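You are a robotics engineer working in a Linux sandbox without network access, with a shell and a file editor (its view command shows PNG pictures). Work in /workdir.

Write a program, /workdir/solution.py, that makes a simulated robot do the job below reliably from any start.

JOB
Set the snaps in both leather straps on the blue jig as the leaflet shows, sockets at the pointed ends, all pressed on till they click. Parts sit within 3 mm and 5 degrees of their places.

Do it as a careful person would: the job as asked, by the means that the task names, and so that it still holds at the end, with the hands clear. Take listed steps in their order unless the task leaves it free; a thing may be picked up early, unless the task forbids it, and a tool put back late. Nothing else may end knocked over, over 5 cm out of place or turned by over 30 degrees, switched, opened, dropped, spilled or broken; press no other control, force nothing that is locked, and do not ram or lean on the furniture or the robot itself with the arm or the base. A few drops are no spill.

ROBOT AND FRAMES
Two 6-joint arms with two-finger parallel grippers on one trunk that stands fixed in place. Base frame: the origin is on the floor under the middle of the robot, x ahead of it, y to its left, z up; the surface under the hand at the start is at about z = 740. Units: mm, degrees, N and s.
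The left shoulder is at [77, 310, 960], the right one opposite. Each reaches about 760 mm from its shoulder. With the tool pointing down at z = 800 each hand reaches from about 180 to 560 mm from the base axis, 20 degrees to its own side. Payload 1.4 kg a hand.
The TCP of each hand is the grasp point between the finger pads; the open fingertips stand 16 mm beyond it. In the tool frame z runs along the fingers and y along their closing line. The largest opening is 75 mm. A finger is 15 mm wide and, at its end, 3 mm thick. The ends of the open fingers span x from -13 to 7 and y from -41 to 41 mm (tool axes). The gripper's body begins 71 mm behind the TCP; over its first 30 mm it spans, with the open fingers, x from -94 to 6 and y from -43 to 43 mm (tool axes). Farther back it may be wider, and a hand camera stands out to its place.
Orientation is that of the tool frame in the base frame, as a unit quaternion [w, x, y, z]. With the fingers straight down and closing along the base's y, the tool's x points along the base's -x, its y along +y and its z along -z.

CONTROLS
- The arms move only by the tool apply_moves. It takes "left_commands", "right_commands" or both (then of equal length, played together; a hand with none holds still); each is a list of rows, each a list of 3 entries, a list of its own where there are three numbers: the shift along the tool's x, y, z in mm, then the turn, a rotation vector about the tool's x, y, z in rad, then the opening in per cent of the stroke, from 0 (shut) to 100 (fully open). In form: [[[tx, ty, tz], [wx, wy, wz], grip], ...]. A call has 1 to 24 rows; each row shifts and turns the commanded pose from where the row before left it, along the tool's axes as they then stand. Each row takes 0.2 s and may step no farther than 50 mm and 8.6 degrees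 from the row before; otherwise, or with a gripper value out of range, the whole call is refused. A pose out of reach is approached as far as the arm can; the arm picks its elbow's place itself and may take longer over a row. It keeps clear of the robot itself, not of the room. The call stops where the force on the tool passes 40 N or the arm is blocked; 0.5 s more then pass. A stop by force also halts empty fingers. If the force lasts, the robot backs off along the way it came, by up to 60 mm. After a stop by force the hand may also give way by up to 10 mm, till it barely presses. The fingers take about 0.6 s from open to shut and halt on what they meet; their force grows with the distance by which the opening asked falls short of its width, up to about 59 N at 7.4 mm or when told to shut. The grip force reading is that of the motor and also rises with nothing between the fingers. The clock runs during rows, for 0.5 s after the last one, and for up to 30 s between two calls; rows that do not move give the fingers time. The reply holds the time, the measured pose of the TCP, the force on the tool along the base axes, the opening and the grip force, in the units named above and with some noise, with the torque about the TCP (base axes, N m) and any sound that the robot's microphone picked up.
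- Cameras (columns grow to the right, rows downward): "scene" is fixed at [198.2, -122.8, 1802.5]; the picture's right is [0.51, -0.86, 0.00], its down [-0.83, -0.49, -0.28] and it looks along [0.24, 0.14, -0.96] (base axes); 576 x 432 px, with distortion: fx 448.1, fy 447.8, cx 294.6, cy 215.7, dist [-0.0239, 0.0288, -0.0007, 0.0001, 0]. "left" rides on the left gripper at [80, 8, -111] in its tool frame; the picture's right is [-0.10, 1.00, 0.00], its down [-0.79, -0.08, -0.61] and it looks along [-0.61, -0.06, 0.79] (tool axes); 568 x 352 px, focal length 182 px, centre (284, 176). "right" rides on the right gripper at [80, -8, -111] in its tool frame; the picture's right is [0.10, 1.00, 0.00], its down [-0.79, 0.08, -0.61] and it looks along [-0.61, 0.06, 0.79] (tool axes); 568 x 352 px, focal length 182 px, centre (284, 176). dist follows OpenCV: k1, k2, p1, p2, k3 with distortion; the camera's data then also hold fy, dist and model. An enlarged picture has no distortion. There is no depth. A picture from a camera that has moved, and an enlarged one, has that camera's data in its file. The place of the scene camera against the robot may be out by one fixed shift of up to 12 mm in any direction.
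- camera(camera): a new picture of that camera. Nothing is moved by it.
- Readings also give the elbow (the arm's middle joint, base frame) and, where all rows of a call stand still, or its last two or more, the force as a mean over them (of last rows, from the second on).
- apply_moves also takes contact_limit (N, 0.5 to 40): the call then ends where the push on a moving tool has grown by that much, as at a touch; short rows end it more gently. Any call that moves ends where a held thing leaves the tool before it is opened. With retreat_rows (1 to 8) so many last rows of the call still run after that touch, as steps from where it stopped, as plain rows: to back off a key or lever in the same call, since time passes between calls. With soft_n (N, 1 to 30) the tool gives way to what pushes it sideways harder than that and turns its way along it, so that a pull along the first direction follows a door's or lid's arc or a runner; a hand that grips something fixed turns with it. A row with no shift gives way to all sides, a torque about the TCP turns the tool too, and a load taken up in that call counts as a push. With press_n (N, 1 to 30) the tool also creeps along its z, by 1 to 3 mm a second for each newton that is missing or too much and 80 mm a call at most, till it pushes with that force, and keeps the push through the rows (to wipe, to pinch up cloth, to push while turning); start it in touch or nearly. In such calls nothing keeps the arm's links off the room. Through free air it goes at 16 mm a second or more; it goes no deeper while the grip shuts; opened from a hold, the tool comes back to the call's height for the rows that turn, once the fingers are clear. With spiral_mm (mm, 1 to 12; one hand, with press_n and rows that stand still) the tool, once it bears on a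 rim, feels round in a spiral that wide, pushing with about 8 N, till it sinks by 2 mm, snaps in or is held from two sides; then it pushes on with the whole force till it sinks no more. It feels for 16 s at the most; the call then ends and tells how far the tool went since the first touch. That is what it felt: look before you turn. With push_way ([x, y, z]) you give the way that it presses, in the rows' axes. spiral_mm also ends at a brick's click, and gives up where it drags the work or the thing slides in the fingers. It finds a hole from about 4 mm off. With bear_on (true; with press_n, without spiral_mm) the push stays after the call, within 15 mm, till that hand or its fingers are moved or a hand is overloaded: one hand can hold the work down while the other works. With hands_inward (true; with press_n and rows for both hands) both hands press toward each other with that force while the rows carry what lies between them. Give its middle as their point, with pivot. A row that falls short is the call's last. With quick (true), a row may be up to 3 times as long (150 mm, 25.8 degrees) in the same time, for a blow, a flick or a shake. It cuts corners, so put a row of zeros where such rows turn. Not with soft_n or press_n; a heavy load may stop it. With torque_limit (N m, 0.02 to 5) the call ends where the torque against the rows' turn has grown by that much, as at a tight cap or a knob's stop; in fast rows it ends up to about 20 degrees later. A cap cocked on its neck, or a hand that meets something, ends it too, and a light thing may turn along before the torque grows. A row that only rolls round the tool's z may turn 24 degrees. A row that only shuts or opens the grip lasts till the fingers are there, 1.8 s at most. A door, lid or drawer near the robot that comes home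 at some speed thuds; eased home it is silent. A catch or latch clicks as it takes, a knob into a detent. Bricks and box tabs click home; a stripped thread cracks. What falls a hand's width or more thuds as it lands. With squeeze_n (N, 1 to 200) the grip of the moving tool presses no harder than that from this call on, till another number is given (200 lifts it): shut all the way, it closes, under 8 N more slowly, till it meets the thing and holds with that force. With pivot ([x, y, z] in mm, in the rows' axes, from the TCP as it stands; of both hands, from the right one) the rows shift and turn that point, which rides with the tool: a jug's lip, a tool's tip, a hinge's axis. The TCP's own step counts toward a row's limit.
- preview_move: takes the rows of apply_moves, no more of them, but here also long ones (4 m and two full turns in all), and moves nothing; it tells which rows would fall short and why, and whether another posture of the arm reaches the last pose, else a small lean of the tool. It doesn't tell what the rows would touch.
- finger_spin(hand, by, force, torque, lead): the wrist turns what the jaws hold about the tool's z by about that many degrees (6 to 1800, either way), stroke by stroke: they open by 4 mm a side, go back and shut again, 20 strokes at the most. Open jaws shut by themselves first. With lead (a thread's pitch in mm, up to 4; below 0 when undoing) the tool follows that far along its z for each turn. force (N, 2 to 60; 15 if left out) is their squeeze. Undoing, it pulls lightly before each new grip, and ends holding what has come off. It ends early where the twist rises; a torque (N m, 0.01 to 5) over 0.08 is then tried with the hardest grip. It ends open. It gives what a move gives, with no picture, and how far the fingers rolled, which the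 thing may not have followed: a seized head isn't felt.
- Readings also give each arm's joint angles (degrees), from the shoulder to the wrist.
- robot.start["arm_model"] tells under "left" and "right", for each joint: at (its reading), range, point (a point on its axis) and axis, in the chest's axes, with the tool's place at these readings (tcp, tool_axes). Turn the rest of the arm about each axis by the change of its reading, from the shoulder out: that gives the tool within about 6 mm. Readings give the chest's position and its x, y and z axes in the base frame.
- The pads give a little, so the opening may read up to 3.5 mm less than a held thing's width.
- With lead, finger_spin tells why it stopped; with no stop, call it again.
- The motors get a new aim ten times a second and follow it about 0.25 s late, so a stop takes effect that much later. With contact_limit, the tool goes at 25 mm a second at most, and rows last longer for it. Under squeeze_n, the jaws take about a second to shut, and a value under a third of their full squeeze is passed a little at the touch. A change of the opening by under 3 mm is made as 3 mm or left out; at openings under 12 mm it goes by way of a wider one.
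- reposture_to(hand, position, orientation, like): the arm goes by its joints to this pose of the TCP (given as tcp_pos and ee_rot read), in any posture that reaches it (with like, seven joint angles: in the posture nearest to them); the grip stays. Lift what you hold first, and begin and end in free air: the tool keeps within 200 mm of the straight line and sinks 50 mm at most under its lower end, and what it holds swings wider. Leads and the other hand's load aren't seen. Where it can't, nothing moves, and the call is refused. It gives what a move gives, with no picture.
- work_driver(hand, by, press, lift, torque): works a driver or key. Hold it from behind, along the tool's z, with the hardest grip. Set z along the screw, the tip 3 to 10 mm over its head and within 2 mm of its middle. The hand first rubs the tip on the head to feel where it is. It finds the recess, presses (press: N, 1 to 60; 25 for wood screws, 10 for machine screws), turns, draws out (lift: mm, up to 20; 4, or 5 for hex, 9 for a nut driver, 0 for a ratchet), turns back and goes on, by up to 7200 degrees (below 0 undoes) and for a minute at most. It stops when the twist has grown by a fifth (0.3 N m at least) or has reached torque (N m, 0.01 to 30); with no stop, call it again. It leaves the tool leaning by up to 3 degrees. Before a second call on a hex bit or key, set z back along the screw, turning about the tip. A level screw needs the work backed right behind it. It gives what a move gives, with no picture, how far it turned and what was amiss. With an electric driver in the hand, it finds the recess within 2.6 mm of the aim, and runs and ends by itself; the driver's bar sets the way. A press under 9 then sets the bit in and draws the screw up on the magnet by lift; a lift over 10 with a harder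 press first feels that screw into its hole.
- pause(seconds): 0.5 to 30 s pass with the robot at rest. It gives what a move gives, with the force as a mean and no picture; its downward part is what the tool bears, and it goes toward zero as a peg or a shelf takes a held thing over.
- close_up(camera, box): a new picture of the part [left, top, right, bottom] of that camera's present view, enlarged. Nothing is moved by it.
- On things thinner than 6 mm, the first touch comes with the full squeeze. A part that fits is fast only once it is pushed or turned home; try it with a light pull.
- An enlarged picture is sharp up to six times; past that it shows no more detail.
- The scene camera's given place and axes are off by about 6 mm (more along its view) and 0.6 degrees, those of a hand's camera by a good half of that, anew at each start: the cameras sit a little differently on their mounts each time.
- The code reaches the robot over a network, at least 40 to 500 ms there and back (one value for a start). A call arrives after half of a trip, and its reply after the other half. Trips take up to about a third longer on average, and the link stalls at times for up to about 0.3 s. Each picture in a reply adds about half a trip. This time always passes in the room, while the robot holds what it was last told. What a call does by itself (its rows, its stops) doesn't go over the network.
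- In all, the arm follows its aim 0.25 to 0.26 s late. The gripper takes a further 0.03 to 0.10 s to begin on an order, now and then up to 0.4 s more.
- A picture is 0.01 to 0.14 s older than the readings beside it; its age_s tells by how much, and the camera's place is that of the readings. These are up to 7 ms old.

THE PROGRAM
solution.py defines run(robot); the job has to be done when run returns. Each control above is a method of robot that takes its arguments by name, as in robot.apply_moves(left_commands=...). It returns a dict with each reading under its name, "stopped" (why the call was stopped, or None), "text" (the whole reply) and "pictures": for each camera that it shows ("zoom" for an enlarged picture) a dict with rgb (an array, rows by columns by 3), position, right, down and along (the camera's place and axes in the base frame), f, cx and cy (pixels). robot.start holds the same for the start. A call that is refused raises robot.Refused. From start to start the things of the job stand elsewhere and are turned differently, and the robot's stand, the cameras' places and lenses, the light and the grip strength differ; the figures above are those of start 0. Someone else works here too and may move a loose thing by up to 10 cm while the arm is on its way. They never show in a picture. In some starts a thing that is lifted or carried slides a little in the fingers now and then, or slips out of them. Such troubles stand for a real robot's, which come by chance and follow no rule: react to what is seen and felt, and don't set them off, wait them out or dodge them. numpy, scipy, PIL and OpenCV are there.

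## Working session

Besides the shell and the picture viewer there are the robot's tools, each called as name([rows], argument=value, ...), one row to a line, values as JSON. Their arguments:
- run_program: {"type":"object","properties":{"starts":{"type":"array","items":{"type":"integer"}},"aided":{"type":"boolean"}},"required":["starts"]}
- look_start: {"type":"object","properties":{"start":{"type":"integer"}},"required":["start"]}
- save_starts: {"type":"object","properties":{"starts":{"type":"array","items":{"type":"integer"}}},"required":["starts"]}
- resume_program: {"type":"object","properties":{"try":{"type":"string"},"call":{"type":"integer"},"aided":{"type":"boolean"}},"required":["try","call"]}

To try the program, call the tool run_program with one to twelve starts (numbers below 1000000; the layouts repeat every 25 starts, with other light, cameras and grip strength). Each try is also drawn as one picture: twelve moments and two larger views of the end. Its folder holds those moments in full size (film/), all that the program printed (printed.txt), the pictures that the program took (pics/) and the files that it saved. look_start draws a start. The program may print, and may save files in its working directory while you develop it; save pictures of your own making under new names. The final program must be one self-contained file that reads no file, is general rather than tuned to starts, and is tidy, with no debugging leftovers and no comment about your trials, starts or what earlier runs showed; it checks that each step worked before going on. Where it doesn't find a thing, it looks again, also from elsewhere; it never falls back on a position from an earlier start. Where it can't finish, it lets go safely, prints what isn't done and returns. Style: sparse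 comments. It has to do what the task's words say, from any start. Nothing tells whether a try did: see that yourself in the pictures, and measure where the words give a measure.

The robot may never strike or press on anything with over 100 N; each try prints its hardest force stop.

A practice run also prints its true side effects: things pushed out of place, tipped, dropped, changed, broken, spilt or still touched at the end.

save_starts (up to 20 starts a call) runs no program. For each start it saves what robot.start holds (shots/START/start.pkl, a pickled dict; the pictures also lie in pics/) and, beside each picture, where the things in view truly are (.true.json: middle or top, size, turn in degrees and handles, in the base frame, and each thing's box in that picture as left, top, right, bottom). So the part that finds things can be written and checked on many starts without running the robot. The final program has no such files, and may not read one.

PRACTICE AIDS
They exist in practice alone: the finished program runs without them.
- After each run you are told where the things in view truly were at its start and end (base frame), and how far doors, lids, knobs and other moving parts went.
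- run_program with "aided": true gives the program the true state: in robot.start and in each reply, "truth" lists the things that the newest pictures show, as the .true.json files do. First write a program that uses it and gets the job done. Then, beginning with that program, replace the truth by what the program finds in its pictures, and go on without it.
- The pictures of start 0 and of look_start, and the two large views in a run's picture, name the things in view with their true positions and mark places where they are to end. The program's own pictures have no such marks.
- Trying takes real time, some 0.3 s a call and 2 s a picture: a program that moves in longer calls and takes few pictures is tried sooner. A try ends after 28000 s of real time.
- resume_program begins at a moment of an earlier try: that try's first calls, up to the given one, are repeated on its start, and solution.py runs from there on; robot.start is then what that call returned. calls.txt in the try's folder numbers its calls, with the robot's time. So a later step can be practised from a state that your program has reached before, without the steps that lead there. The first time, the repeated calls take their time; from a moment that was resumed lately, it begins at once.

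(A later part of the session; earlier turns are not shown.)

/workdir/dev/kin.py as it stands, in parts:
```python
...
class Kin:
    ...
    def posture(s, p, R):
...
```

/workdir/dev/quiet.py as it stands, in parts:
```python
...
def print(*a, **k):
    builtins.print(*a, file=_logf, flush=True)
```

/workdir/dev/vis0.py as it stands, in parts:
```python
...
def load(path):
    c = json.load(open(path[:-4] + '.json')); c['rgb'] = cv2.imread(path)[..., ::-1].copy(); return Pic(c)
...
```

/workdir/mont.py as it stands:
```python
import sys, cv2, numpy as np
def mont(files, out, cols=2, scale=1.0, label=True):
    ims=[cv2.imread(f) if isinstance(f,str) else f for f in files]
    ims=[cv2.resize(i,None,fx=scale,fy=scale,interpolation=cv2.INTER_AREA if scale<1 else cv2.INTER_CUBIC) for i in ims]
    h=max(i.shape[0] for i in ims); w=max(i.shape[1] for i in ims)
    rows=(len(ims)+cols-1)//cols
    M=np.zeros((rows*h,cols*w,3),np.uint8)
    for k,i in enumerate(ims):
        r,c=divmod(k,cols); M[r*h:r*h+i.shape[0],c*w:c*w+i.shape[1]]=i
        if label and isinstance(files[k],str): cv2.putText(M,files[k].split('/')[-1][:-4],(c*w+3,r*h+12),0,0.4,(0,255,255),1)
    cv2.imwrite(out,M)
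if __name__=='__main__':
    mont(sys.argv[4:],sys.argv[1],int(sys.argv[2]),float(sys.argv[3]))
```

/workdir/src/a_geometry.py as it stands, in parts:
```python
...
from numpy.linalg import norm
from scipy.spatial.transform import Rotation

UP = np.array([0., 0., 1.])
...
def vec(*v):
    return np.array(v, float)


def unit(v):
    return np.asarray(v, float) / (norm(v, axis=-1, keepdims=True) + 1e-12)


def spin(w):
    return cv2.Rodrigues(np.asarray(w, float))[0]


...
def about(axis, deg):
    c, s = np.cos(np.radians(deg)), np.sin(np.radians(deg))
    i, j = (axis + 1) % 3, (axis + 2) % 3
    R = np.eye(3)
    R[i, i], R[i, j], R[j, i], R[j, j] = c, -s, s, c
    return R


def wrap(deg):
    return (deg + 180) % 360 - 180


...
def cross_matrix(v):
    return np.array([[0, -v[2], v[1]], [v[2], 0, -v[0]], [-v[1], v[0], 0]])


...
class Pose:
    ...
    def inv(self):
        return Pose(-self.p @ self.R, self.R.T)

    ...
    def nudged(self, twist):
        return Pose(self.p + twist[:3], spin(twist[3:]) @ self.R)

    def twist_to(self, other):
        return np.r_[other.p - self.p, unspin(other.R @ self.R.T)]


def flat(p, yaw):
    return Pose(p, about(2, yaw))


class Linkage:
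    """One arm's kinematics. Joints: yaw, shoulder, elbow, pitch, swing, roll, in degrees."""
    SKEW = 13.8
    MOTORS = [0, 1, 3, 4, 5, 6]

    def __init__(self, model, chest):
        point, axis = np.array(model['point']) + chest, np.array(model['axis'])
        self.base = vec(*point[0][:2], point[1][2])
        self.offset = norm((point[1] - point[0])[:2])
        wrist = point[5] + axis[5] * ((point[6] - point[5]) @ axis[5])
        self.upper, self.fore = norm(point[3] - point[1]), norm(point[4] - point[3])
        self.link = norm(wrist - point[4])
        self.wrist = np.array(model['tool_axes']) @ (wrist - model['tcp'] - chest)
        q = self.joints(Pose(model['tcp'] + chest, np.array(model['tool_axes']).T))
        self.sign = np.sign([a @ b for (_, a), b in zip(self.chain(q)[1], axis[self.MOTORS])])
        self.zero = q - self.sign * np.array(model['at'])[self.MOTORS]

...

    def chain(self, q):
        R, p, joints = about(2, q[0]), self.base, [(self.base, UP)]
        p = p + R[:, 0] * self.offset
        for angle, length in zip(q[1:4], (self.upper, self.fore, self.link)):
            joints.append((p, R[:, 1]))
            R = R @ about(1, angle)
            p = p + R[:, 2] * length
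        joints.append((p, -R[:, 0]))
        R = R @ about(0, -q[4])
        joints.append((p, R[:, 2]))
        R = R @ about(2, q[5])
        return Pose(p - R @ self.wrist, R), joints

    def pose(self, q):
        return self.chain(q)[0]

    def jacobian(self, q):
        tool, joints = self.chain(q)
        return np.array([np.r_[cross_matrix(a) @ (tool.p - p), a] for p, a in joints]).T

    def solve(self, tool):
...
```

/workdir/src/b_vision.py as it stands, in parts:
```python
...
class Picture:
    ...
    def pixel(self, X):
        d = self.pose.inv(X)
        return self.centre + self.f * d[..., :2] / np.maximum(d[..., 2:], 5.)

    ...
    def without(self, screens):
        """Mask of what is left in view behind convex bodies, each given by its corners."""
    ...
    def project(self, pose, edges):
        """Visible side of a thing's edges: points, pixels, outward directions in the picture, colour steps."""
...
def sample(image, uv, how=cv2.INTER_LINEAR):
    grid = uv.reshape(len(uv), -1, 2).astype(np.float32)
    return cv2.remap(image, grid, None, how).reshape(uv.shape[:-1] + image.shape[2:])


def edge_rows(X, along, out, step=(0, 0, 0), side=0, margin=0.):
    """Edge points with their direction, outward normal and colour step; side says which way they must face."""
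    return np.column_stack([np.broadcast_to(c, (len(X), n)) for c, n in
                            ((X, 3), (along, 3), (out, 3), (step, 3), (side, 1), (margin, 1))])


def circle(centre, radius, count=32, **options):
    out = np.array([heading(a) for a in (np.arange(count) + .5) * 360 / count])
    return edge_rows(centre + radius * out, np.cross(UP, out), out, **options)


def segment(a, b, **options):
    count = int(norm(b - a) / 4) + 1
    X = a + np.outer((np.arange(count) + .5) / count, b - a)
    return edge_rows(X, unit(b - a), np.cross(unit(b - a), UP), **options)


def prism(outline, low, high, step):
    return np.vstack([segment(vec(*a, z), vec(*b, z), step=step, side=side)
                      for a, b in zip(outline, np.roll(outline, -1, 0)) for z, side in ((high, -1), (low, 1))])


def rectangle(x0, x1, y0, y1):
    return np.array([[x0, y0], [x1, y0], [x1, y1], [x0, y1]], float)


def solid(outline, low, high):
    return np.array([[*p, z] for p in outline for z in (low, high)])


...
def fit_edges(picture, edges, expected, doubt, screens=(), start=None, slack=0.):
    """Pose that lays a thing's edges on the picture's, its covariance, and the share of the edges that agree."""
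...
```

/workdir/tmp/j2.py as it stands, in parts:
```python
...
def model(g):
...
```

View /workdir/tmp/a.png

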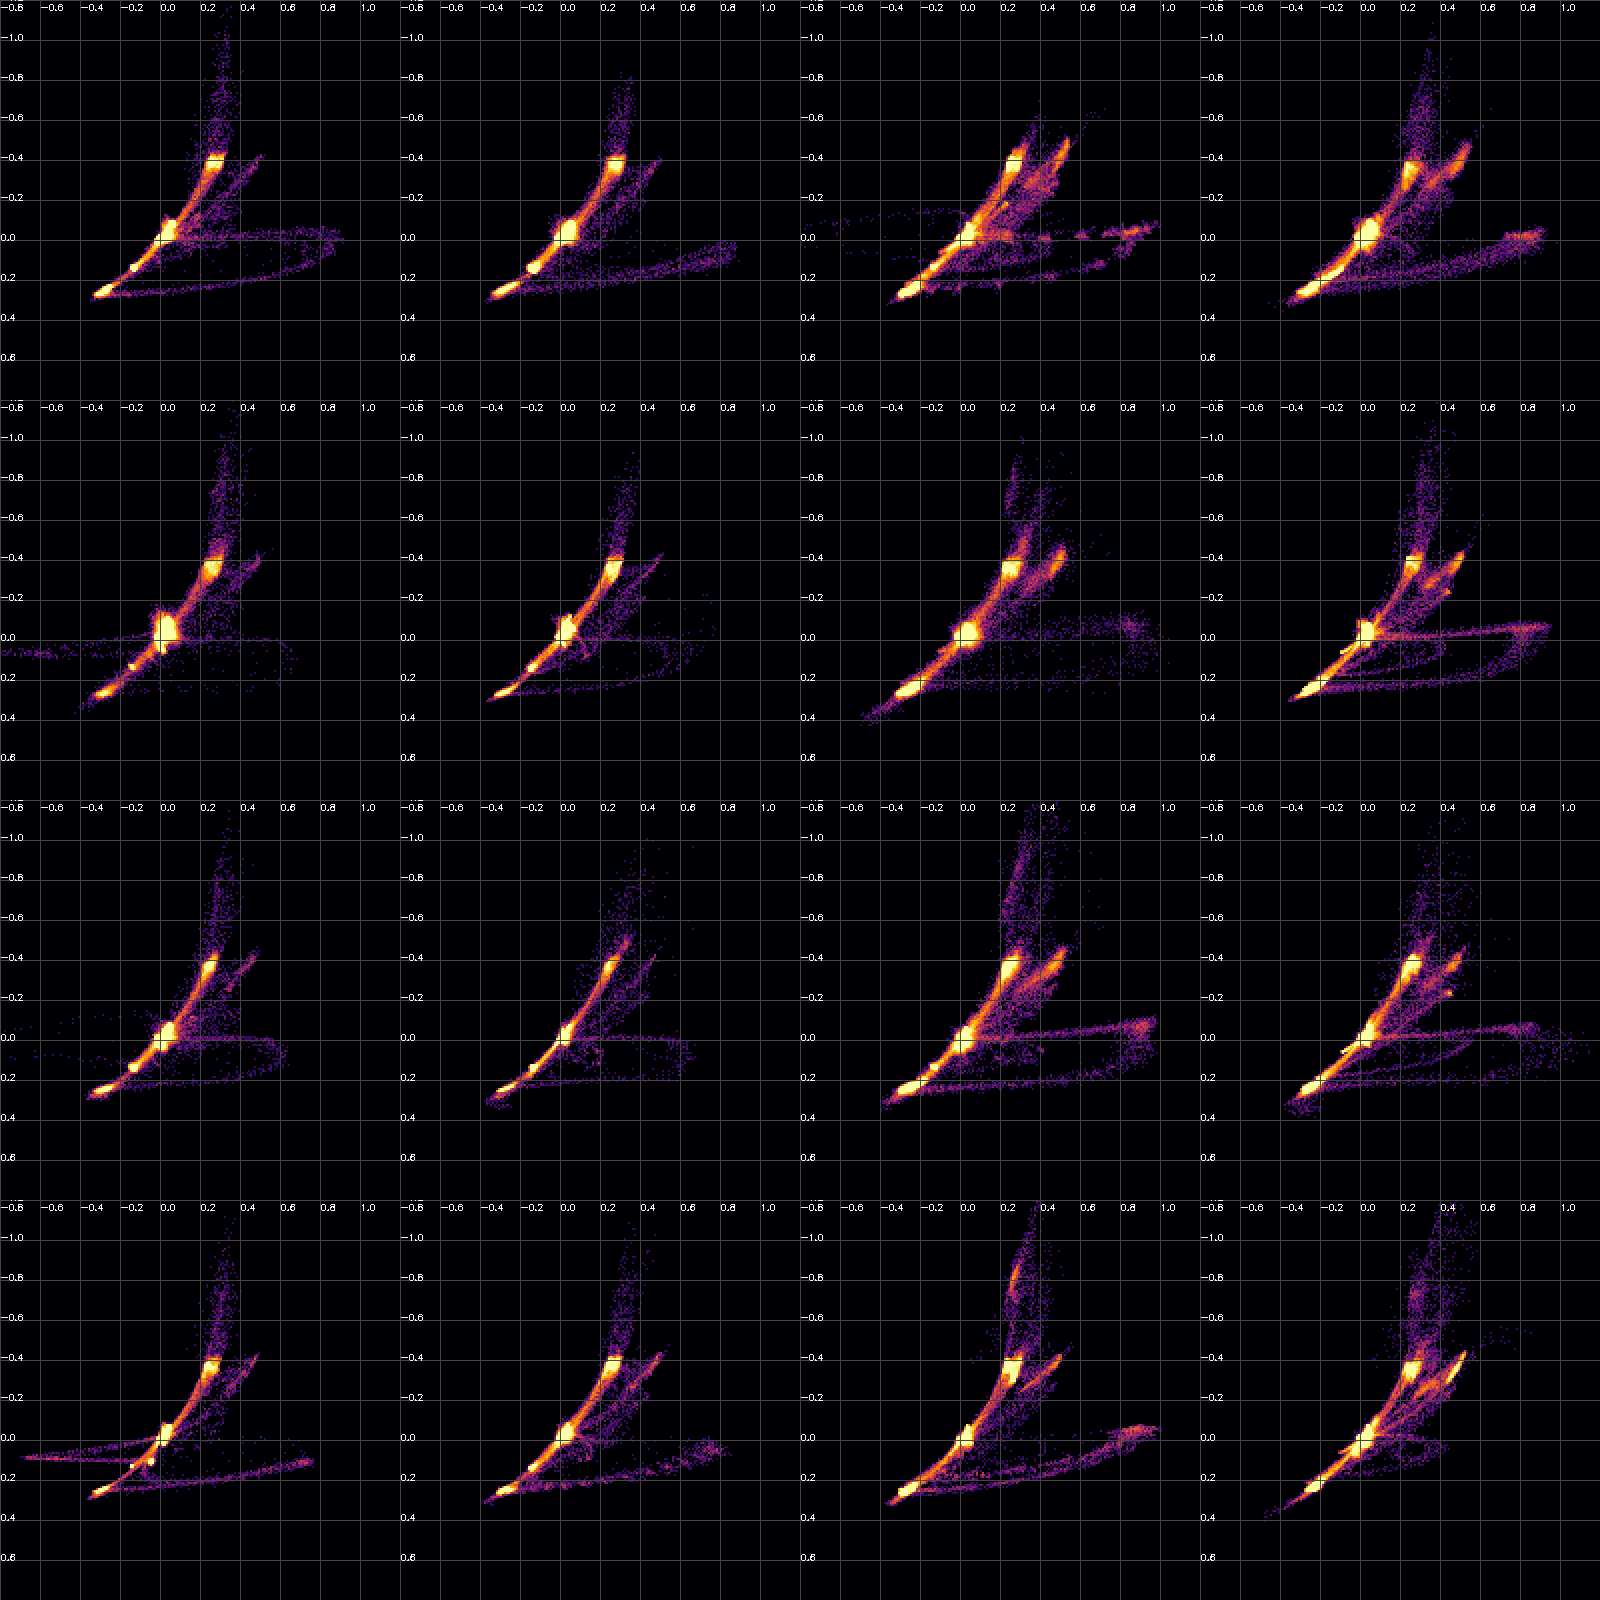

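```bash
cd /workdir; cat >> src/b_vision.py <<'E'


def colour_classes(rgb, seen):
    """Masks of the job's colours in a view from above, with the table taken as grey."""
    level = np.log(rgb + 8)
    tint = level[..., ::2] - level[..., 1:2]
    dull = seen & (norm(tint, axis=2) < .17)
    r, b = np.moveaxis(tint - (np.median(tint[dull], 0) if dull.any() else 0), 2, 0)
    light = np.where(seen, level.mean(2), 0)
    neutral, tan = np.hypot(r, b) < .16, r > .13 - .56 * b
    dark = cv2.morphologyEx(light, cv2.MORPH_CLOSE, np.ones((17, 17))) - light > .33
    classes = dict(blue=(b - r > .37) & (b > .13), red=(r > .2) & (b > -.13), wood=(b < -.22) & ~tan,
                   brown=tan & (b < -.15) & (r > .25), black=neutral & dark, table=neutral & ~dark)
    return {name: (mask & seen).astype(np.float32) for name, mask in classes.items()}


def sweep(picture, shape, level, around, radius, screens=()):
    """Places of a flat thing's colours within radius of a point, best first."""
    cell, half = 3, 52
    ticks = np.arange(-radius // cell - half, radius // cell + half + 1) * cell
    grid = np.dstack([*np.meshgrid(around[0] + ticks, around[1] + ticks), np.full((len(ticks),) * 2, level)])
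    uv = picture.pixel(grid)
    seen = (sample(picture.without(screens), uv, cv2.INTER_NEAREST) > 0) & (picture.pose.inv(grid)[..., 2] > 40)
    classes = colour_classes(sample(picture.rgb, uv), seen)
    scores, yaws = [], range(0, 360, 6)
    for yaw in yaws:
        score = 0
        for name, outline, inside, beside in shape.paint:
            body = np.zeros((2 * half + 1,) * 2, np.float32)
            cv2.fillPoly(body, [np.round(outline @ about(2, yaw)[:2, :2].T / cell + half).astype(np.int32)], 1)
            pattern = inside * body + beside * (cv2.dilate(body, np.ones((9, 9))) - body)
            score = score + cv2.matchTemplate(classes[name], pattern, cv2.TM_CCORR)
        scores.append(score * cell ** 2 / cv2.contourArea(shape.outline.astype(np.float32)))
    places = grid[half:-half, half:-half]
    best, turn = np.max(scores, 0) * (places[..., 0] < shape.farthest), np.argmax(scores, 0)
    while best.max() > .25:
        at = np.unravel_index(best.argmax(), best.shape)
        yield flat(places[at], yaws[turn[at]])
        best[norm(places - places[at], axis=2) < 60] = 0
E
cat > src/c_things.py <<'E'


# ---------------------------------------------------------------- the things of the job

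TABLE = 740.
HOLES = (-85, -43, 43, 85)
ROWS = {'brass': 24, 'nickel': -30}
POCKET_DEPTH, PEDESTAL, RAILS, LEATHER = 3.6, 8., 14., 3.5
WARM, BRIGHT = vec(1, 0, -1), vec(1, 1, 1) / 3


class Slab:
    """A flat thing; its frame lies in its top face."""

    def __init__(self, outline, height, colour, step, farthest, details=(), paint=()):
        self.outline, self.height, self.farthest = outline, height, farthest
        self.edges = np.vstack([prism(outline, -height, 0, step), *details])
        self.corners = solid(outline, -height, 0)
        self.paint = [(colour, outline, 1, -1), ('table', outline, -.7, 0), *paint]


def jig_shape():
    fence = rectangle(-135, 135, 53.3, 58.8)
    shape = Slab(rectangle(-135, 135, -59, 58.8), 15.8, 'blue', WARM, 680, paint=[('red', fence, 4, 2)])
    rim = shape.edges[(shape.edges[:, 7] < .5) | (shape.edges[:, 12] > 0)]
    front = [segment(vec(-135, 53.3, z), vec(135, 53.3, z), step=-WARM, side=side) for z, side in ((6.6, -1), (0, 1))]
    back = [segment(vec(135, 58.8, z), vec(-135, 58.8, z), step=-WARM, side=side) for z, side in ((6.6, -1), (0, 1))]
    pockets = [circle(vec(x, y, 0), 10.5, 20, step=BRIGHT, side=-1, margin=-.1) for x in HOLES for y in ROWS.values()]
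    shape.edges = np.vstack([rim, *front, *back, *pockets])
    return shape


def strap_shape(colour):
    outline = vec([-125.5, 0], [-110, -16], [108, -16], [108, 16], [-110, 16])
    step = -WARM if colour == 'brown' else BRIGHT
    return Slab(outline, LEATHER, colour, step, 880)


class Turned:
    """A turned part, from its profile (radius, height) up the outside and in to the axis; its frame lies in its foot."""

    def __init__(self, profile):
        self.profile = vec(*profile)
        self.radius, self.height = self.profile.max(0)
        self.rings = np.vstack([circle(z * UP, r, int(12 + 4 * r)) for r, z in profile if r])
        self.corners = np.vstack([self.rings[::4, :3]])

    def edges(self, eye):
        """The rings and upright outlines that can be seen from a point in the part's frame."""
        side = unit(np.cross(UP, eye))
        walls = [edge_rows(s * r * side + np.outer(np.arange(z + .3, top, .6), UP), UP, s * side)
                 for (r, z), (above, top) in zip(self.profile, self.profile[1:]) if r == above and top > z + 1 for s in (-1, 1)]
        rows = np.vstack([self.rings, *walls])
        sight = rows[:, None, :3] + np.arange(.4, 16, .4)[:, None] * unit(eye)
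        section = np.c_[norm(sight[..., :2], axis=2).ravel(), sight[..., 2].ravel()]
        body = np.zeros((200, 300), np.uint8)
        cv2.fillPoly(body, [np.round(np.vstack([[0, 0], self.profile]) * 10).astype(np.int32)], 1)
        blocked = sample(cv2.erode(body, np.ones((3, 3))), section.reshape(len(rows), -1, 2) * 10, cv2.INTER_NEAREST)
        return rows[~blocked.any(1)]


JIG = jig_shape()
BOARD = Slab(rectangle(-105, 105, -55, 55), 12., 'wood', -WARM, 720)
TURNED = {
    'cap': Turned([(8.6, 0), (10, 1.15), (10, 2.95), (9.25, 3.85), (7.75, 3.85), (7.4, 3.3), (2.25, 3.3), (2.25, 13), (1.2, 14), (0, 14)]),
    'socket': Turned([(9.5, 0), (9.5, 4.9), (8.45, 6.2), (6.85, 6.2), (6.1, 5.4), (6.1, 1.5), (2.5, 1.5), (2.5, 0)]),
    'stud': Turned([(9.5, 0), (9.5, 1.4), (8.9, 2), (5, 2), (5, 4.8), (5.7, 6.2), (4.7, 8), (2.5, 8), (2.5, 0)])}


def gripper(opening):
    """Convex bodies that together cover the fingers and the palm, in the tool frame."""
    tip = [(7, -.3, 16.5), (7, 3.3, 16.5), (-6, -.3, 16.5), (-6, 3.3, 16.5), (7, -.3, -14), (7, 10.5, -14), (-28, -.3, -14)]
    root = [(7, -.3, -12), (7, 10, -12), (-26, -.3, -12), (7, -.3, -68), (7, 26, -55), (7, 26, -68), (-94, -.3, -72)]
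    fingers = [(vec(*body) + [0, opening / 2, 0]) * [1, side, 1] for body in (tip, root) for side in (-1, 1)]
    return fingers + [solid(rectangle(-94, 8, -45, 45), -120, -63)]


class Thing:
    def __init__(self, name, shape, pose=None):
        self.name, self.shape, self.pose = name, shape, pose

    @property
    def corners(self):
        return self.pose(self.shape.corners)
E
cat > src/d_belief.py <<'E'


# ---------------------------------------------------------------- where the hands truly are

def spread(mm, deg):
    return np.diag(np.r_[np.broadcast_to(mm, 3), np.radians(np.broadcast_to(deg, 3))] ** 2)


class Belief:
    """Kalman filter over the landmarks' poses and each arm's errors: joint offsets, tool offset, a local remainder."""
    LOCAL = spread(1., .25)
    RESTING = spread((0, 0, .3), (.04, .04, 0))
    ADRIFT = spread((100, 100, 0), (0, 0, 45))

    def __init__(self):
        self.x, self.P = np.zeros(0), np.zeros((0, 0))
        self.index, self.origin, self.posture = {}, {}, {}

    def enter(self, key, *doubts):
        start = len(self.x)
        self.P = block_diag(self.P, *doubts)
        self.x = np.r_[self.x, np.zeros(len(self.P) - start)]
        self.index[key] = np.arange(start, len(self.x))

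    def add_arm(self, arm):
        self.enter(arm, np.diag(np.radians([.7, 1, 1.5, 2.5, 2.5, 2.5]) ** 2), spread(4, .5), self.LOCAL)
        self.posture[arm] = np.zeros(6)

    def add_landmark(self, thing):
        self.enter(thing, self.RESTING + self.ADRIFT)
        self.origin[thing] = thing.pose

    def nearness(self, arm, q):
        return np.exp(-norm(q - self.posture[arm]) / 30)

    def true_tool(self, arm, read):
        joints, offset, local = self.x[self.index[arm]].reshape(3, 6)
        q = arm.linkage.joints(read)
        tool = arm.linkage.pose(q + np.degrees(joints)) * arm.linkage.pose(q).inv * read * Pose().nudged(offset)
        return tool.nudged(local * self.nearness(arm, q))

    def reading_for(self, arm, tool):
        read = tool
        for _ in range(3):
            read = read.nudged(self.true_tool(arm, read).twist_to(tool))
        return read

    def age(self, arm):
        """Lets the local remainder fade with the way that the arm has gone since the last look."""
        q, i = arm.linkage.joints(arm.read), self.index[arm][12:]
        keep = min(self.nearness(arm, q), .99)
        self.x[i] *= keep
        self.P[i] *= keep
        self.P[:, i] *= keep
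        self.P[np.ix_(i, i)] += (1 - keep ** 2) * self.LOCAL
        self.posture[arm] = q

    def sensitivity(self, arm, thing):
        tool, carry = arm.tool, np.eye(6)
        carry[:3, 3:] = -cross_matrix(thing.pose.p - tool.p)
        A = np.zeros((6, len(self.x)))
        A[:, self.index[arm]] = -carry @ np.c_[arm.linkage.jacobian(self.posture[arm]), block_diag(tool.R, tool.R), np.eye(6)]
        if thing in self.index:
            A[:, self.index[thing]] = np.eye(6)
        return A

    def doubt(self, arm, thing):
        A = self.sensitivity(arm, thing)
        return A @ self.P @ A.T

    def unsettle(self, thing):
        self.P[np.ix_(self.index[thing], self.index[thing])] += self.ADRIFT

    def learn(self, arm, thing, seen, doubt):
        """Takes over a landmark's pose as fitted in this arm's picture."""
        before, relative = self.doubt(arm, thing), arm.tool.inv * seen
        gain = self.P @ self.sensitivity(arm, thing).T @ np.linalg.inv(before)
        for _ in range(4):
            self.x += gain @ thing.pose.twist_to(arm.tool * relative)
            for landmark, origin in self.origin.items():
                landmark.pose = origin.nudged(self.x[self.index[landmark]])
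        self.P -= gain @ (before - doubt) @ gain.T
        self.P = (self.P + self.P.T) / 2
E
sed -i 's/^from scipy.spatial.transform import Rotation/from scipy.linalg import block_diag\nfrom scipy.spatial.transform import Rotation/' src/a_geometry.py
python3 - <<'E'
s=open('/workdir/src/a_geometry.py').read()
a=s.index("        q = self.joints(Pose(model['tcp']"); b=s.index("    def chain(self")
s=s[:a]+"\n"+s[b:]
s=s.replace("    MOTORS = [0, 1, 3, 4, 5, 6]\n","")
open('/workdir/src/a_geometry.py','w').write(s)
E
cat > dev/lib.py <<'E'
import sys,pickle,glob,json,time; sys.path.insert(0,'/workdir')
from mont import mont
for _f in sorted(glob.glob('/workdir/src/*.py')): exec(compile(open(_f).read(),_f,'exec'))
np.set_printoptions(precision=2,suppress=True,linewidth=200)
def overlay(pic,items,scale=2,gamma=.7):
    im=cv2.resize((255*(np.clip(pic.rgb[...,::-1],0,255)/255.)**gamma).astype(np.uint8),None,fx=scale,fy=scale,interpolation=cv2.INTER_CUBIC)
    for uv,col in items:
        for u in np.atleast_2d(uv):
            if abs(u).max()<3000: cv2.circle(im,tuple(int(round(((x+.5)*scale-.5)*16)) for x in u),12,col,-1,cv2.LINE_AA,4)
    return im
def reading(S,h):
    w,x,y,z=S[h+'_ee_rot']; return Pose(S[h+'_tcp_pos'],Rotation.from_quat([x,y,z,w]).as_matrix())
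E
cat > tmp/e1.py <<'E'
exec(open('dev/lib.py').read())
M0={'left':Pose([80.2,8.1,-111.5],spin(np.radians([-28.42,-31.34,91.77]))),'right':Pose([80.45,-7.77,-110.5],spin(np.radians([-30.53,-27.73,81.08])))}
MM=np.array([[ 2.89,-2.86,-2.67,0.59,0.1,0.06],[-1.26,2.34,-0.03,0.07,-0.16,1.03],[-2.29,0.53,3.15,-0.33,-0.07,0.18],[0.67,-0.62,-0.45,0.19,0.05,-0.08],[-4.68,-2.93,4.85,0.58,-0.11,-0.33],[4.05,1.59,-0.46,-0.06,0.23,-0.07],[-0.36,1.58,0.89,-0.37,0.02,0.07],[0.73,1.35,-4.61,-0.47,-0.06,0.11]])
class A:
    @property
    def tool(s): return s.b.true_tool(s,s.read)
out=[]; ims=[]
for si,s in enumerate((2,5,9,12)):
    D=pickle.load(open(f'runs/010_start{s}/log.pkl','rb')); b=Belief(); arms={}
    for hi,h in enumerate(('left','right')):
        a=arms[h]=A(); a.b=b; a.linkage=Linkage(D['start']['arm_model'][h],vec(0,0,960)); b.add_arm(a); a.mount=M0[h].nudged(MM[2*si+hi]*[1,1,1,.01,.01,.01])
    marks=[]
    for e in D['log']:
        if e['tag']=='finger': continue
        a=arms[e['hand']]; a.read=reading(e['reply'],e['hand']); b.age(a)
        pic=Picture(e['pic'],a.tool*a.mount,[a.tool(c) for c in gripper(e['w'])]); t0=time.time()
        if e['tag']=='survey':
            for name,shape in (('jig',JIG),('board',BOARD)):
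                for c in sweep(pic,shape,TABLE+shape.height,(480,0),480):
                    near=[m for m in marks if m.shape is shape and norm(m.pose.p-c.p)<70]
                    p,cov,q=fit_edges(pic,shape.edges,c,spread((20,20,8),(3,3,10)),slack=8)
                    print('  cand',name,c.p,round(c.yaw),q,p.p,near and near[0].pose.p)
                    if not near and q and q>.4: m=Thing(name,shape,c); marks.append(m); b.add_landmark(m); m.new=c
                    elif near: near[0].new=c if abs(wrap(c.yaw-near[0].pose.yaw))<90 else c*flat((0,0,0),180)
        txt=''
        for m in sorted(marks,key=lambda m:norm(m.pose.p-a.tool.p)):
            st=m.__dict__.pop('new',None); st=None if st is None or len(txt) else st
            p,cov,q=fit_edges(pic,m.shape.edges,m.pose,b.doubt(a,m),start=st,slack=8 if st else 0)
            if q is None: continue
            t=m.pose.twist_to(p); txt+=f' | {m.name} q{q:.2f} d{np.r_[t[:3],np.degrees(t[3:])]} chi{t@np.linalg.solve(b.doubt(a,m),t):.0f}'
            if q>.4: b.learn(a,m,p,cov); pic.pose=a.tool*a.mount
        print(s,e['hand'][0],e['tag'],int(pic.f),txt,'%.2f'%(time.time()-t0))
        out.append(dict(s=s,tag=e['tag'],hand=e['hand'],pic=pic,marks=[(m.name,m.pose) for m in marks],tool=a.tool,w=e['w']))
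        ims.append(overlay(pic,[(pic.project(m.pose,m.shape.edges)[1],(0,255,0)) for m in marks],1.5))
    for h,a in arms.items(): x=b.x[b.index[a]]; print(h,np.degrees(x[:6]),x[6:9],np.degrees(x[9:12]))
    print([(m.name,m.pose.p,round(m.pose.yaw,1)) for m in marks],[(t['centre'],t['yaw']) for t in D['start']['truth'] if 'jig' in t['name']])
pickle.dump(out,open('tmp/views010.pkl','wb'))
mont([ims[i] for i in (0,1,2,4,8,10,11,12)],'tmp/a.png',2)
E
python3 tmp/e1.py > tmp/out.txt; head -48 tmp/out.txt | cut -c1-220
```

```text
  cand jig [405.   69.  755.8] -168 0.7829808257447748 [411.06  63.79 749.3 ] []
  cand jig [465.   75.  755.8] -174 0.023711055992186206 [466.39  71.64 750.27] [405.   69.  755.8]
  cand jig [345.   60.  755.8] -174 0.04516189017316147 [349.11  59.62 757.98] [405.   69.  755.8]
  cand jig [285.   54.  755.8] -174 0.05591607995567598 [286.9   45.48 749.22] []
  cand jig [525.   75.  755.8] 180 0.15071304480761324 [534.77  86.05 754.4 ] []
  cand board [486. 300. 752.] 60 0.9999999999999997 [505.03 304.86 735.95] []
  cand board [ 423. -246.  752.] 120 0.8513108023811172 [ 429.71 -259.43  752.01] []
  cand board [ 453. -300.  752.] 120 0.041002678430199495 [ 452.23 -302.93  753.05] [ 423. -246.  752.]
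  cand board [516. 354. 752.] 60 0.06852857247857987 [519.2  346.74 749.09] [486. 300. 752.]
  cand board [ 396. -192.  752.] 114 0.03791024691842042 [ 395.11 -193.93  752.61] [ 423. -246.  752.]
  cand board [456. 246. 752.] 60 0.08109540520311584 [467.22 245.8  742.1 ] [486. 300. 752.]
2 l survey 181  | board q0.11 d[-16.93 -54.94 -12.97  -0.9    2.47  -0.75] chi1 | jig q0.77 d[ 6.02 -5.18 -6.39 -0.86  1.83 -4.68] chi1 | board q0.89 d[21.01 -9.42  1.66 -0.23  0.16 -2.31] chi1 0.47
  cand jig [411.   60.  755.8] -174 0.6381243377260157 [422.24  75.03 737.96] [425.21  70.87 755.76]
  cand jig [471.   66.  755.8] -174 0.060221320892275415 [478.31  71.23 750.67] [425.21  70.87 755.76]
  cand jig [351.   51.  755.8] -174 0.05615625828904844 [358.45  55.86 749.47] []
  cand jig [531.   72.  755.8] -174 0.22583182249829586 [536.57  77.28 752.91] []
  cand jig [291.   45.  755.8] -174 0.05073978187901947 [290.82  48.88 747.25] []
  cand jig [504.   15.  755.8] 156 0.05339226776911416 [502.74  13.81 756.44] []
  cand jig [591.   72.  755.8] 180 0.09952791396213166 [583.92  80.06 756.2 ] []
  cand board [486. 273. 752.] 60 0.050252876695467186 [497.17 296.64 734.86] [486. 300. 752.]
  cand board [ 438. -255.  752.] 120 0.9999999999999998 [ 448.53 -250.2   742.62] [ 443.82 -254.17  752.04]
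  cand board [459. 219. 752.] 60 0.10803943720337274 [469.92 247.76 734.76] []
  cand board [513. 327. 752.] 60 0.041982310493771394 [533.54 362.15 732.67] [486. 300. 752.]
  cand board [ 408. -201.  752.] 120 0.05606678529006072 [ 422.66 -206.23  744.39] [ 443.82 -254.17  752.04]
  cand board [ 468. -309.  752.] 120 0.03386655163595952 [ 475.58 -302.87  746.69] [ 443.82 -254.17  752.04]
2 r survey 181  | board q0.06 d[ 30.89 -39.92 -11.73  -4.41   1.52  -0.07] chi9 | jig q0.72 d[ -3.18   3.53 -17.15  -0.75   0.83   1.62] chi2 | board q0.94 d[34.05 21.57 -0.4  -0.69  0.58  0.52] chi4 0.44
2 l board 181  | board q1.00 d[-9.72 -6.17  1.98 -0.07 -0.    0.78] chi6 0.01
2 l board 453  | board q1.00 d[-0.01 -0.   -0.08 -0.   -0.13  0.03] chi0 0.01
2 l board 181  | board q1.00 d[-0.69 -2.74  0.02  0.11 -0.09 -0.22] chi7 0.01
2 l board 453  | board q1.00 d[-0.01 -0.09 -0.22 -0.02  0.03 -0.01] chi0 0.01
2 l board 181  | board q1.00 d[ 0.6   2.62  0.95  0.08 -0.22  0.16] chi6 0.01
2 l board 453  | board q1.00 d[ 0.1   0.1   0.   -0.09 -0.04  0.01] chi0 0.01
2 l jig 181  | jig q0.84 d[1.54 4.17 2.43 0.14 0.17 0.15] chi9 | board q1.00 d[-0.05 -0.22  0.25 -0.04 -0.   -0.04] chi0 0.01
2 l jig 453  | jig q0.94 d[ 0.16  0.03 -0.01 -0.1   0.06 -0.01] chi0 0.01
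2 l jig 181  | jig q0.91 d[-2.58 -0.17  0.49 -0.09  0.35 -0.17] chi8 | board q0.80 d[-0.8  -0.17 -0.15  0.01 -0.   -0.09] chi2 0.01
2 l jig 453  | jig q0.98 d[-0.05  0.14 -0.1  -0.07  0.05  0.03] chi1 0.01
2 l rack 181  | jig q0.93 d[-3.82  0.2   2.57  0.14  0.17 -0.04] chi6 | board q0.14 d[-0.31 -1.19  0.79 -0.27 -0.52 -0.14] chi9 0.01
2 l rack 363  | jig q0.95 d[-0.04  0.02 -0.18 -0.1  -0.1  -0.01] chi0 0.01
2 r board 181  | board q1.00 d[-11.78   0.54  -2.3   -0.16   0.61   0.22] chi7 0.01
2 r board 453  | board q1.00 d[-0.08 -0.06 -0.02 -0.04 -0.09 -0.03] chi0 0.01
2 r board 181  | board q1.00 d[-2.54 -1.16 -0.39  0.21 -0.36  0.07] chi4 0.01
2 r board 453  | board q1.00 d[-0.07 -0.07 -0.19  0.1   0.02 -0.03] chi1 0.01
2 r board 181  | board q1.00 d[ 0.34  2.5   0.41  0.18 -0.05  0.19] chi9 | jig q0.34 d[ 0.99  0.05  2.08  0.37  0.   -0.21] chi3 0.01
2 r board 453  | board q1.00 d[ 0.09 -0.03  0.1   0.06  0.03  0.03] chi0 0.01
2 r jig 181  | jig q0.91 d[ 4.75  2.61  6.5   0.91 -0.64 -0.24] chi24 | board q0.21 d[ 3.21 -1.43  1.07  0.18 -0.06 -0.38] chi14 0.01
2 r jig 453  | jig q0.93 d[ 0.18  0.03  0.05  0.1   0.13 -0.02] chi1 0.01
2 r jig 181  | jig q0.89 d[0.12 0.42 1.39 0.15 0.02 0.07] chi2 | board q1.00 d[ 1.19 -4.57 -0.2  -0.07  0.01 -0.41] chi26 | board q0.03 d[-0.15  0.24 -0.97  0.16  0.   -0.  ] chi1 0.01
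2 r jig 453  | jig q1.00 d[ 0.04  0.15 -0.09  0.05  0.02  0.06] chi2 0.01
```

```bash
cd /workdir; grep -v cand tmp/out.txt | grep -v " 453 " | tail -n +14 | cut -c1-150 | sed 's/  */ /g'
```

```text
2 r jig 181 | jig q0.89 d[0.12 0.42 1.39 0.15 0.02 0.07] chi2 | board q1.00 d[ 1.19 -4.57 -0.2 -0.07 0.01 -0.41] chi26 | board q0.03 d[-0.15 0.24 
2 r rack 181 | jig q0.72 d[-0.36 -0.49 0.95 0.17 -0.12 0.03] chi1 | board q0.62 d[ 0.64 0.62 0.46 0.15 -0.21 -0.09] chi3 0.01
2 r rack 363 | jig q0.71 d[ 0.04 -0.31 -0.15 0.04 0.03 -0.02] chi3 | board q0.29 d[-1.52 0.22 0.11 -0.02 0.11 0.3 ] chi24 0.01
left [-0.23 0.26 -0.6 -0.78 1.8 -0.63] [ 0.59 1.07 -2.54] [ 0.19 -0.33 -0.06]
right [-0.38 0.4 -0.94 0.26 0.35 0.39] [ 1.41 2.27 -4.22] [-0.51 -0.48 -0.26]
[('jig', array([424.22, 75.75, 755.89]), np.float64(-171.5)), ('board', array([512.76, 317.31, 752.2 ]), np.float64(60.7)), ('board', array([ 448.48,
5 l survey 181 | board q0.03 d[13.72 53.08 2.45 -0.22 -0.21 -0.84] chi0 | board q0.51 d[-68.95 56.83 32.4 -2.05 -1.65 -17.98] chi2 0.50
5 r survey 181 | board q0.82 d[-61.06 14.72 2.2 3.9 -0.86 -7.92] chi15 | jig q0.71 d[-17.46 -25.81 -13.95 -2.23 1.39 0.07] chi26 | boar
5 l board 181 | board q0.07 d[ 3.34 12.37 1.63 0.04 -0.8 0.6 ] chi4 | board q0.08 d[ 3.32 12.48 1.66 0.06 -0.82 0.62] chi4 0.01
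5 l board 181 | board q0.06 d[ 9.78 7.69 -7.64 -0.22 -0.33 -0.14] chi4 | board q0.06 d[ 11.63 6.11 -11.41 -0.27 -0.31 -0.18] chi6 0.01
5 l board 181 | board q0.05 d[ 2.32 9.52 5.93 0.06 -0.3 -0.16] chi2 | board q0.05 d[ 2.3 9.54 5.96 0.09 -0.26 -0.17] chi2 0.01
5 l jig 181 | jig q0.84 d[-14.13 10.12 6.77 -1. -0.19 0.34] chi8 | board q0.86 d[ 4.78 7.88 -8.17 -1.22 0.03 0.18] chi38 | board q0.86 d[
5 l jig 181 | jig q0.80 d[-1.75 -0.81 -2.45 0.37 -0.01 -0.29] chi19 | board q1.00 d[ 3.52 -3.34 0.34 -0.02 0.15 0.58] chi32 | board q0.14 d[ 0.51
5 l rack 181 | jig q0.51 d[ 8.63 17.83 2.41 -0.64 -0.72 -0.45] chi35 | board q0.30 d[ 1.97 -0.6 2.11 0.23 0.23 -0.12] chi15 | board q0.30 d[ 1.5
5 l rack 363 | jig q0.58 d[ 0.17 -0.6 -1.16 -0.41 -0.21 -0.09] chi9 0.01
5 r board 181 | board q0.02 d[-1.95 6.38 1.28 0.08 0.35 0.13] chi2 | jig q0.03 d[ 2.08 -3.62 -1.06 -0.07 -0.22 -0.11] chi1 0.01
5 r board 181 | board q0.02 d[-1.13 6.34 1.28 -0.07 0.31 0.07] chi2 | jig q0.06 d[-2.89 2.6 -1.36 -0.14 0.28 0.15] chi1 0.01
5 r board 181 | board q0.05 d[-7.39 12.78 -6.32 -0.47 0.7 0.42] chi18 | jig q0.06 d[ 0.38 -1.42 -0.37 0.01 -0.13 0. ] chi0 0.02
5 r jig 181 | jig q0.87 d[-15.95 -13.25 6.69 -0.32 0.92 0.08] chi40 0.01
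5 r jig 181 | jig q0.01 d[-0.34 0.04 0.12 0.05 -0.17 0.07] chi0 | board q1.00 d[-2.38 1.04 -1.68 0.06 -0.12 0.16] chi8 0.01
5 r rack 181 | jig q0.01 d[ 5.28 0.53 2.36 0.25 -0.31 -0.32] chi7 | board q0.38 d[-10.95 -12.65 -20.99 -1.91 1.01 0.31] chi75 | board q0.35 d
5 r rack 363 | jig q0.02 d[ 5.29 2.18 2.05 0.44 -0.34 -0.43] chi9 | board q0.04 d[-2.17 -1.29 -2.16 -0.14 0.1 0.11] chi1 | board q0.04 d[-1.88 
left [-0.24 -0.03 0.25 3.06 2.19 3.76] [5.3 5.23 3.01] [ 0.79 -0.02 -0.01]
right [-0.77 1.93 -1.96 2.57 0.31 -4.21] [10.44 2.3 -2.88] [ 0.23 -1.1 -0.82]
[('board', array([493.72, 301.25, 751.67]), np.float64(77.8)), ('board', array([ 453.2 , -352.84, 752.39]), np.float64(61.8)), ('jig', array([510.65,
9 l survey 181 | board q0.11 d[-16.23 -58.98 -14.89 0.11 2.18 0.53] chi1 | jig q0.72 d[ 15.74 -19.33 -17.01 1.64 1.77 2.3 ] chi1 0.49
9 r survey 181 | board q0.22 d[-16.13 81.45 -2.32 -0.98 0.18 -1.58] chi1 | jig q0.58 d[-0.26 36.62 6.11 0.18 -1.8 6.19] chi6 | board q0.56 
9 l board 181 | board q0.13 d[-5.97 13.51 3.31 0.46 -0.65 0.14] chi7 | board q0.06 d[12.5 16.13 -0.87 -0.04 -0.07 -5.63] chi0 | jig q1.00 d[-11.6
9 l board 181 | board q0.11 d[ 3.65 4.66 5.39 0.36 0. -0.52] chi6 | board q0.14 d[20.88 -0.74 -0.79 -0.01 -0.03 -7.47] chi0 0.01
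9 l board 181 | board q0.09 d[ 4.26 5.89 4.24 0.7 -0.47 -0.11] chi7 | board q0.06 d[-1.63 9.27 -0.15 0.01 0. -3.56] chi0 0.01
9 l jig 181 | jig q0.93 d[ 5.6 -1.92 8.97 -0.23 -1.15 0.54] chi10 0.01
9 l jig 181 | jig q0.92 d[-2.33 -1.6 0.52 -0.11 -0.16 -0.23] chi9 0.01
9 l rack 181 | jig q0.93 d[ 2.2 4.73 -1.07 -0.34 -0.15 -0.45] chi5 | board q0.27 d[ 2.75 -1.03 -0.15 -0.02 -0.01 -0.52] chi3 | board q0.74 d[ -4.2 
9 l rack 363 | jig q0.92 d[-0.09 0.04 -0.15 -0.06 -0.02 -0. ] chi1 | board q1.00 d[-0.11 0.17 -0.03 -0. -0. 0.04] chi0 0.01
9 r board 181 | board q0.92 d[-13.26 0.89 -11.14 -0.17 -0.31 0.03] chi11 | jig q0.84 d[ 0.03 -0.32 -1.97 -0.09 -1.04 0.03] chi5 0.01
9 r board 181 | board q1.00 d[-2.19 -0.67 0.11 0.19 -0.39 -0.01] chi4 0.01
9 r board 181 | board q1.00 d[ 0.38 1.58 -0.44 0.1 -0.14 0.05] chi4 | jig q0.72 d[ 0.13 -0.25 -0.79 -0.12 -0.05 0.01] chi2 0.01
9 r jig 181 | jig q0.84 d[ 7.03 -1.87 3.61 0.85 -0.1 -0.27] chi18 | board q0.78 d[-0.18 -0.53 -5.68 0.83 0.36 0.03] chi12 | board q0.08 d[ 0.8 
9 r jig 181 | jig q0.85 d[-1.02 1.35 0.48 -0.01 0.11 0.25] chi7 | board q0.55 d[ 0.08 -0.12 -0.85 0.11 0.13 0.03] chi1 | board q0.11 d[ 1.93 
9 r rack 181 | jig q0.58 d[ 4.28 1.21 1.58 0.6 0.04 -0.16] chi8 | board q1.00 d[ 0.82 0.52 -2.43 0.32 0. 0.14] chi6 | board q0.19 d[-0.74 
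9 r rack 363 | jig q0.76 d[-0.71 -0.2 0.24 0.11 0.21 0.18] chi8 | board q1.00 d[ 1.03 -1.86 -0.8 -0.1 0.07 -0.27] chi4 | board q0.27 d[ -4.93
left [-0.42 0.27 -0.03 -1.4 -0.48 -2.91] [ 2.39 1.72 -4.63] [ 0.19 -0.08 -0.15]
right [-1.29 0.65 -0.15 1.99 -0.55 1.8 ] [ 3.24 0.75 -3.75] [-0.19 0.04 0.28]
[('jig', array([511.12, 42.52, 756.25]), np.float64(-91.1)), ('board', array([554.27, 358.86, 751.9 ]), np.float64(64.3)), ('board', array([552., 423
12 l survey 181 | board q0.04 d[-14.94 55.02 -8.93 -0.97 2.08 1.13] chi1 0.49
12 r survey 181 | jig q0.06 d[ 63.93 -7.54 1.38 -0.4 -0.67 -45.17] chi1 | board q1.00 d[ 13.96 -6.26 -12.44 0.09 0.95 -1.16] chi1 | board
12 l board 181 | board q0.10 d[ 3.46 -7.07 -23.49 0.15 1.25 0.17] chi6 0.01
12 l board 181 | board q0.07 d[-1.84 1.71 -3.28 0.34 -0.69 0.66] chi0 0.01
12 l board 181 | board q0.07 d[ 8.91 -9.54 -23.32 2.11 0.7 -10.18] chi12 0.01
12 l rack 181 | jig q0.82 d[ -4.4 -14.23 2.28 -2.1 0.35 -5.11] chi1 | board q0.14 d[-2.75 -4.83 -7.63 -1.07 0.09 -1.1 ] chi22 | board q0.22 
12 l rack 363 | jig q0.89 d[ 0.13 0.13 -0.12 -0.03 -0.11 0.08] chi1 0.01
12 r board 181 | board q0.07 d[17.08 3.42 4.25 -0.06 0.68 0.01] chi4 | jig q0.92 d[ 3.16 -6.05 0.78 0.14 -1.36 2.67] chi4 0.01
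12 r board 181 | board q1.00 d[-16.42 -0.63 2.03 -0.69 -0.44 -0.14] chi14 0.01
12 r board 181 | board q1.00 d[-1.4 2.77 0.53 -0.01 -0.09 0.03] chi11 | jig q0.50 d[-0.04 -0.63 0.48 0.07 -0.02 0.15] chi1 0.01
12 r jig 181 | jig q0.86 d[-6.16 0.52 2.29 0.15 0.23 -0.04] chi13 0.01
12 r jig 181 | jig q0.01 d[-0.48 1.23 -0.21 0.14 -0.06 -0.06] chi2 | board q1.00 d[-0.43 -0.41 1.11 -0.1 0.13 0.02] chi1 0.01
12 r rack 181 | jig q0.92 d[-10.14 0.8 -4.76 0.29 0.23 -0.02] chi28 | board q0.76 d[-2.98 -0.63 -4.53 -0.83 0.57 0.98] chi24 0.01
12 r rack 363 | jig q0.50 d[ 0.02 0.03 0.07 0.05 -0.07 -0.05] chi1 0.00
left [ 0.4 0.05 -0.15 1.05 1.95 -0.49] [-3.23 0.58 -1.37] [-0.08 0.08 0.06]
right [ 0.24 -0.18 0.3 -0.9 -0.89 1.49] [ 4.58 2.17 -1.21] [ 0.33 -0.28 0.1 ]
[('board', array([507.12, 195.17, 751.63]), np.float64(117.2)), ('jig', array([ 487.15, -146.82, 756.24]), np.float64(86.3)), ('board', array([ 481.7
```

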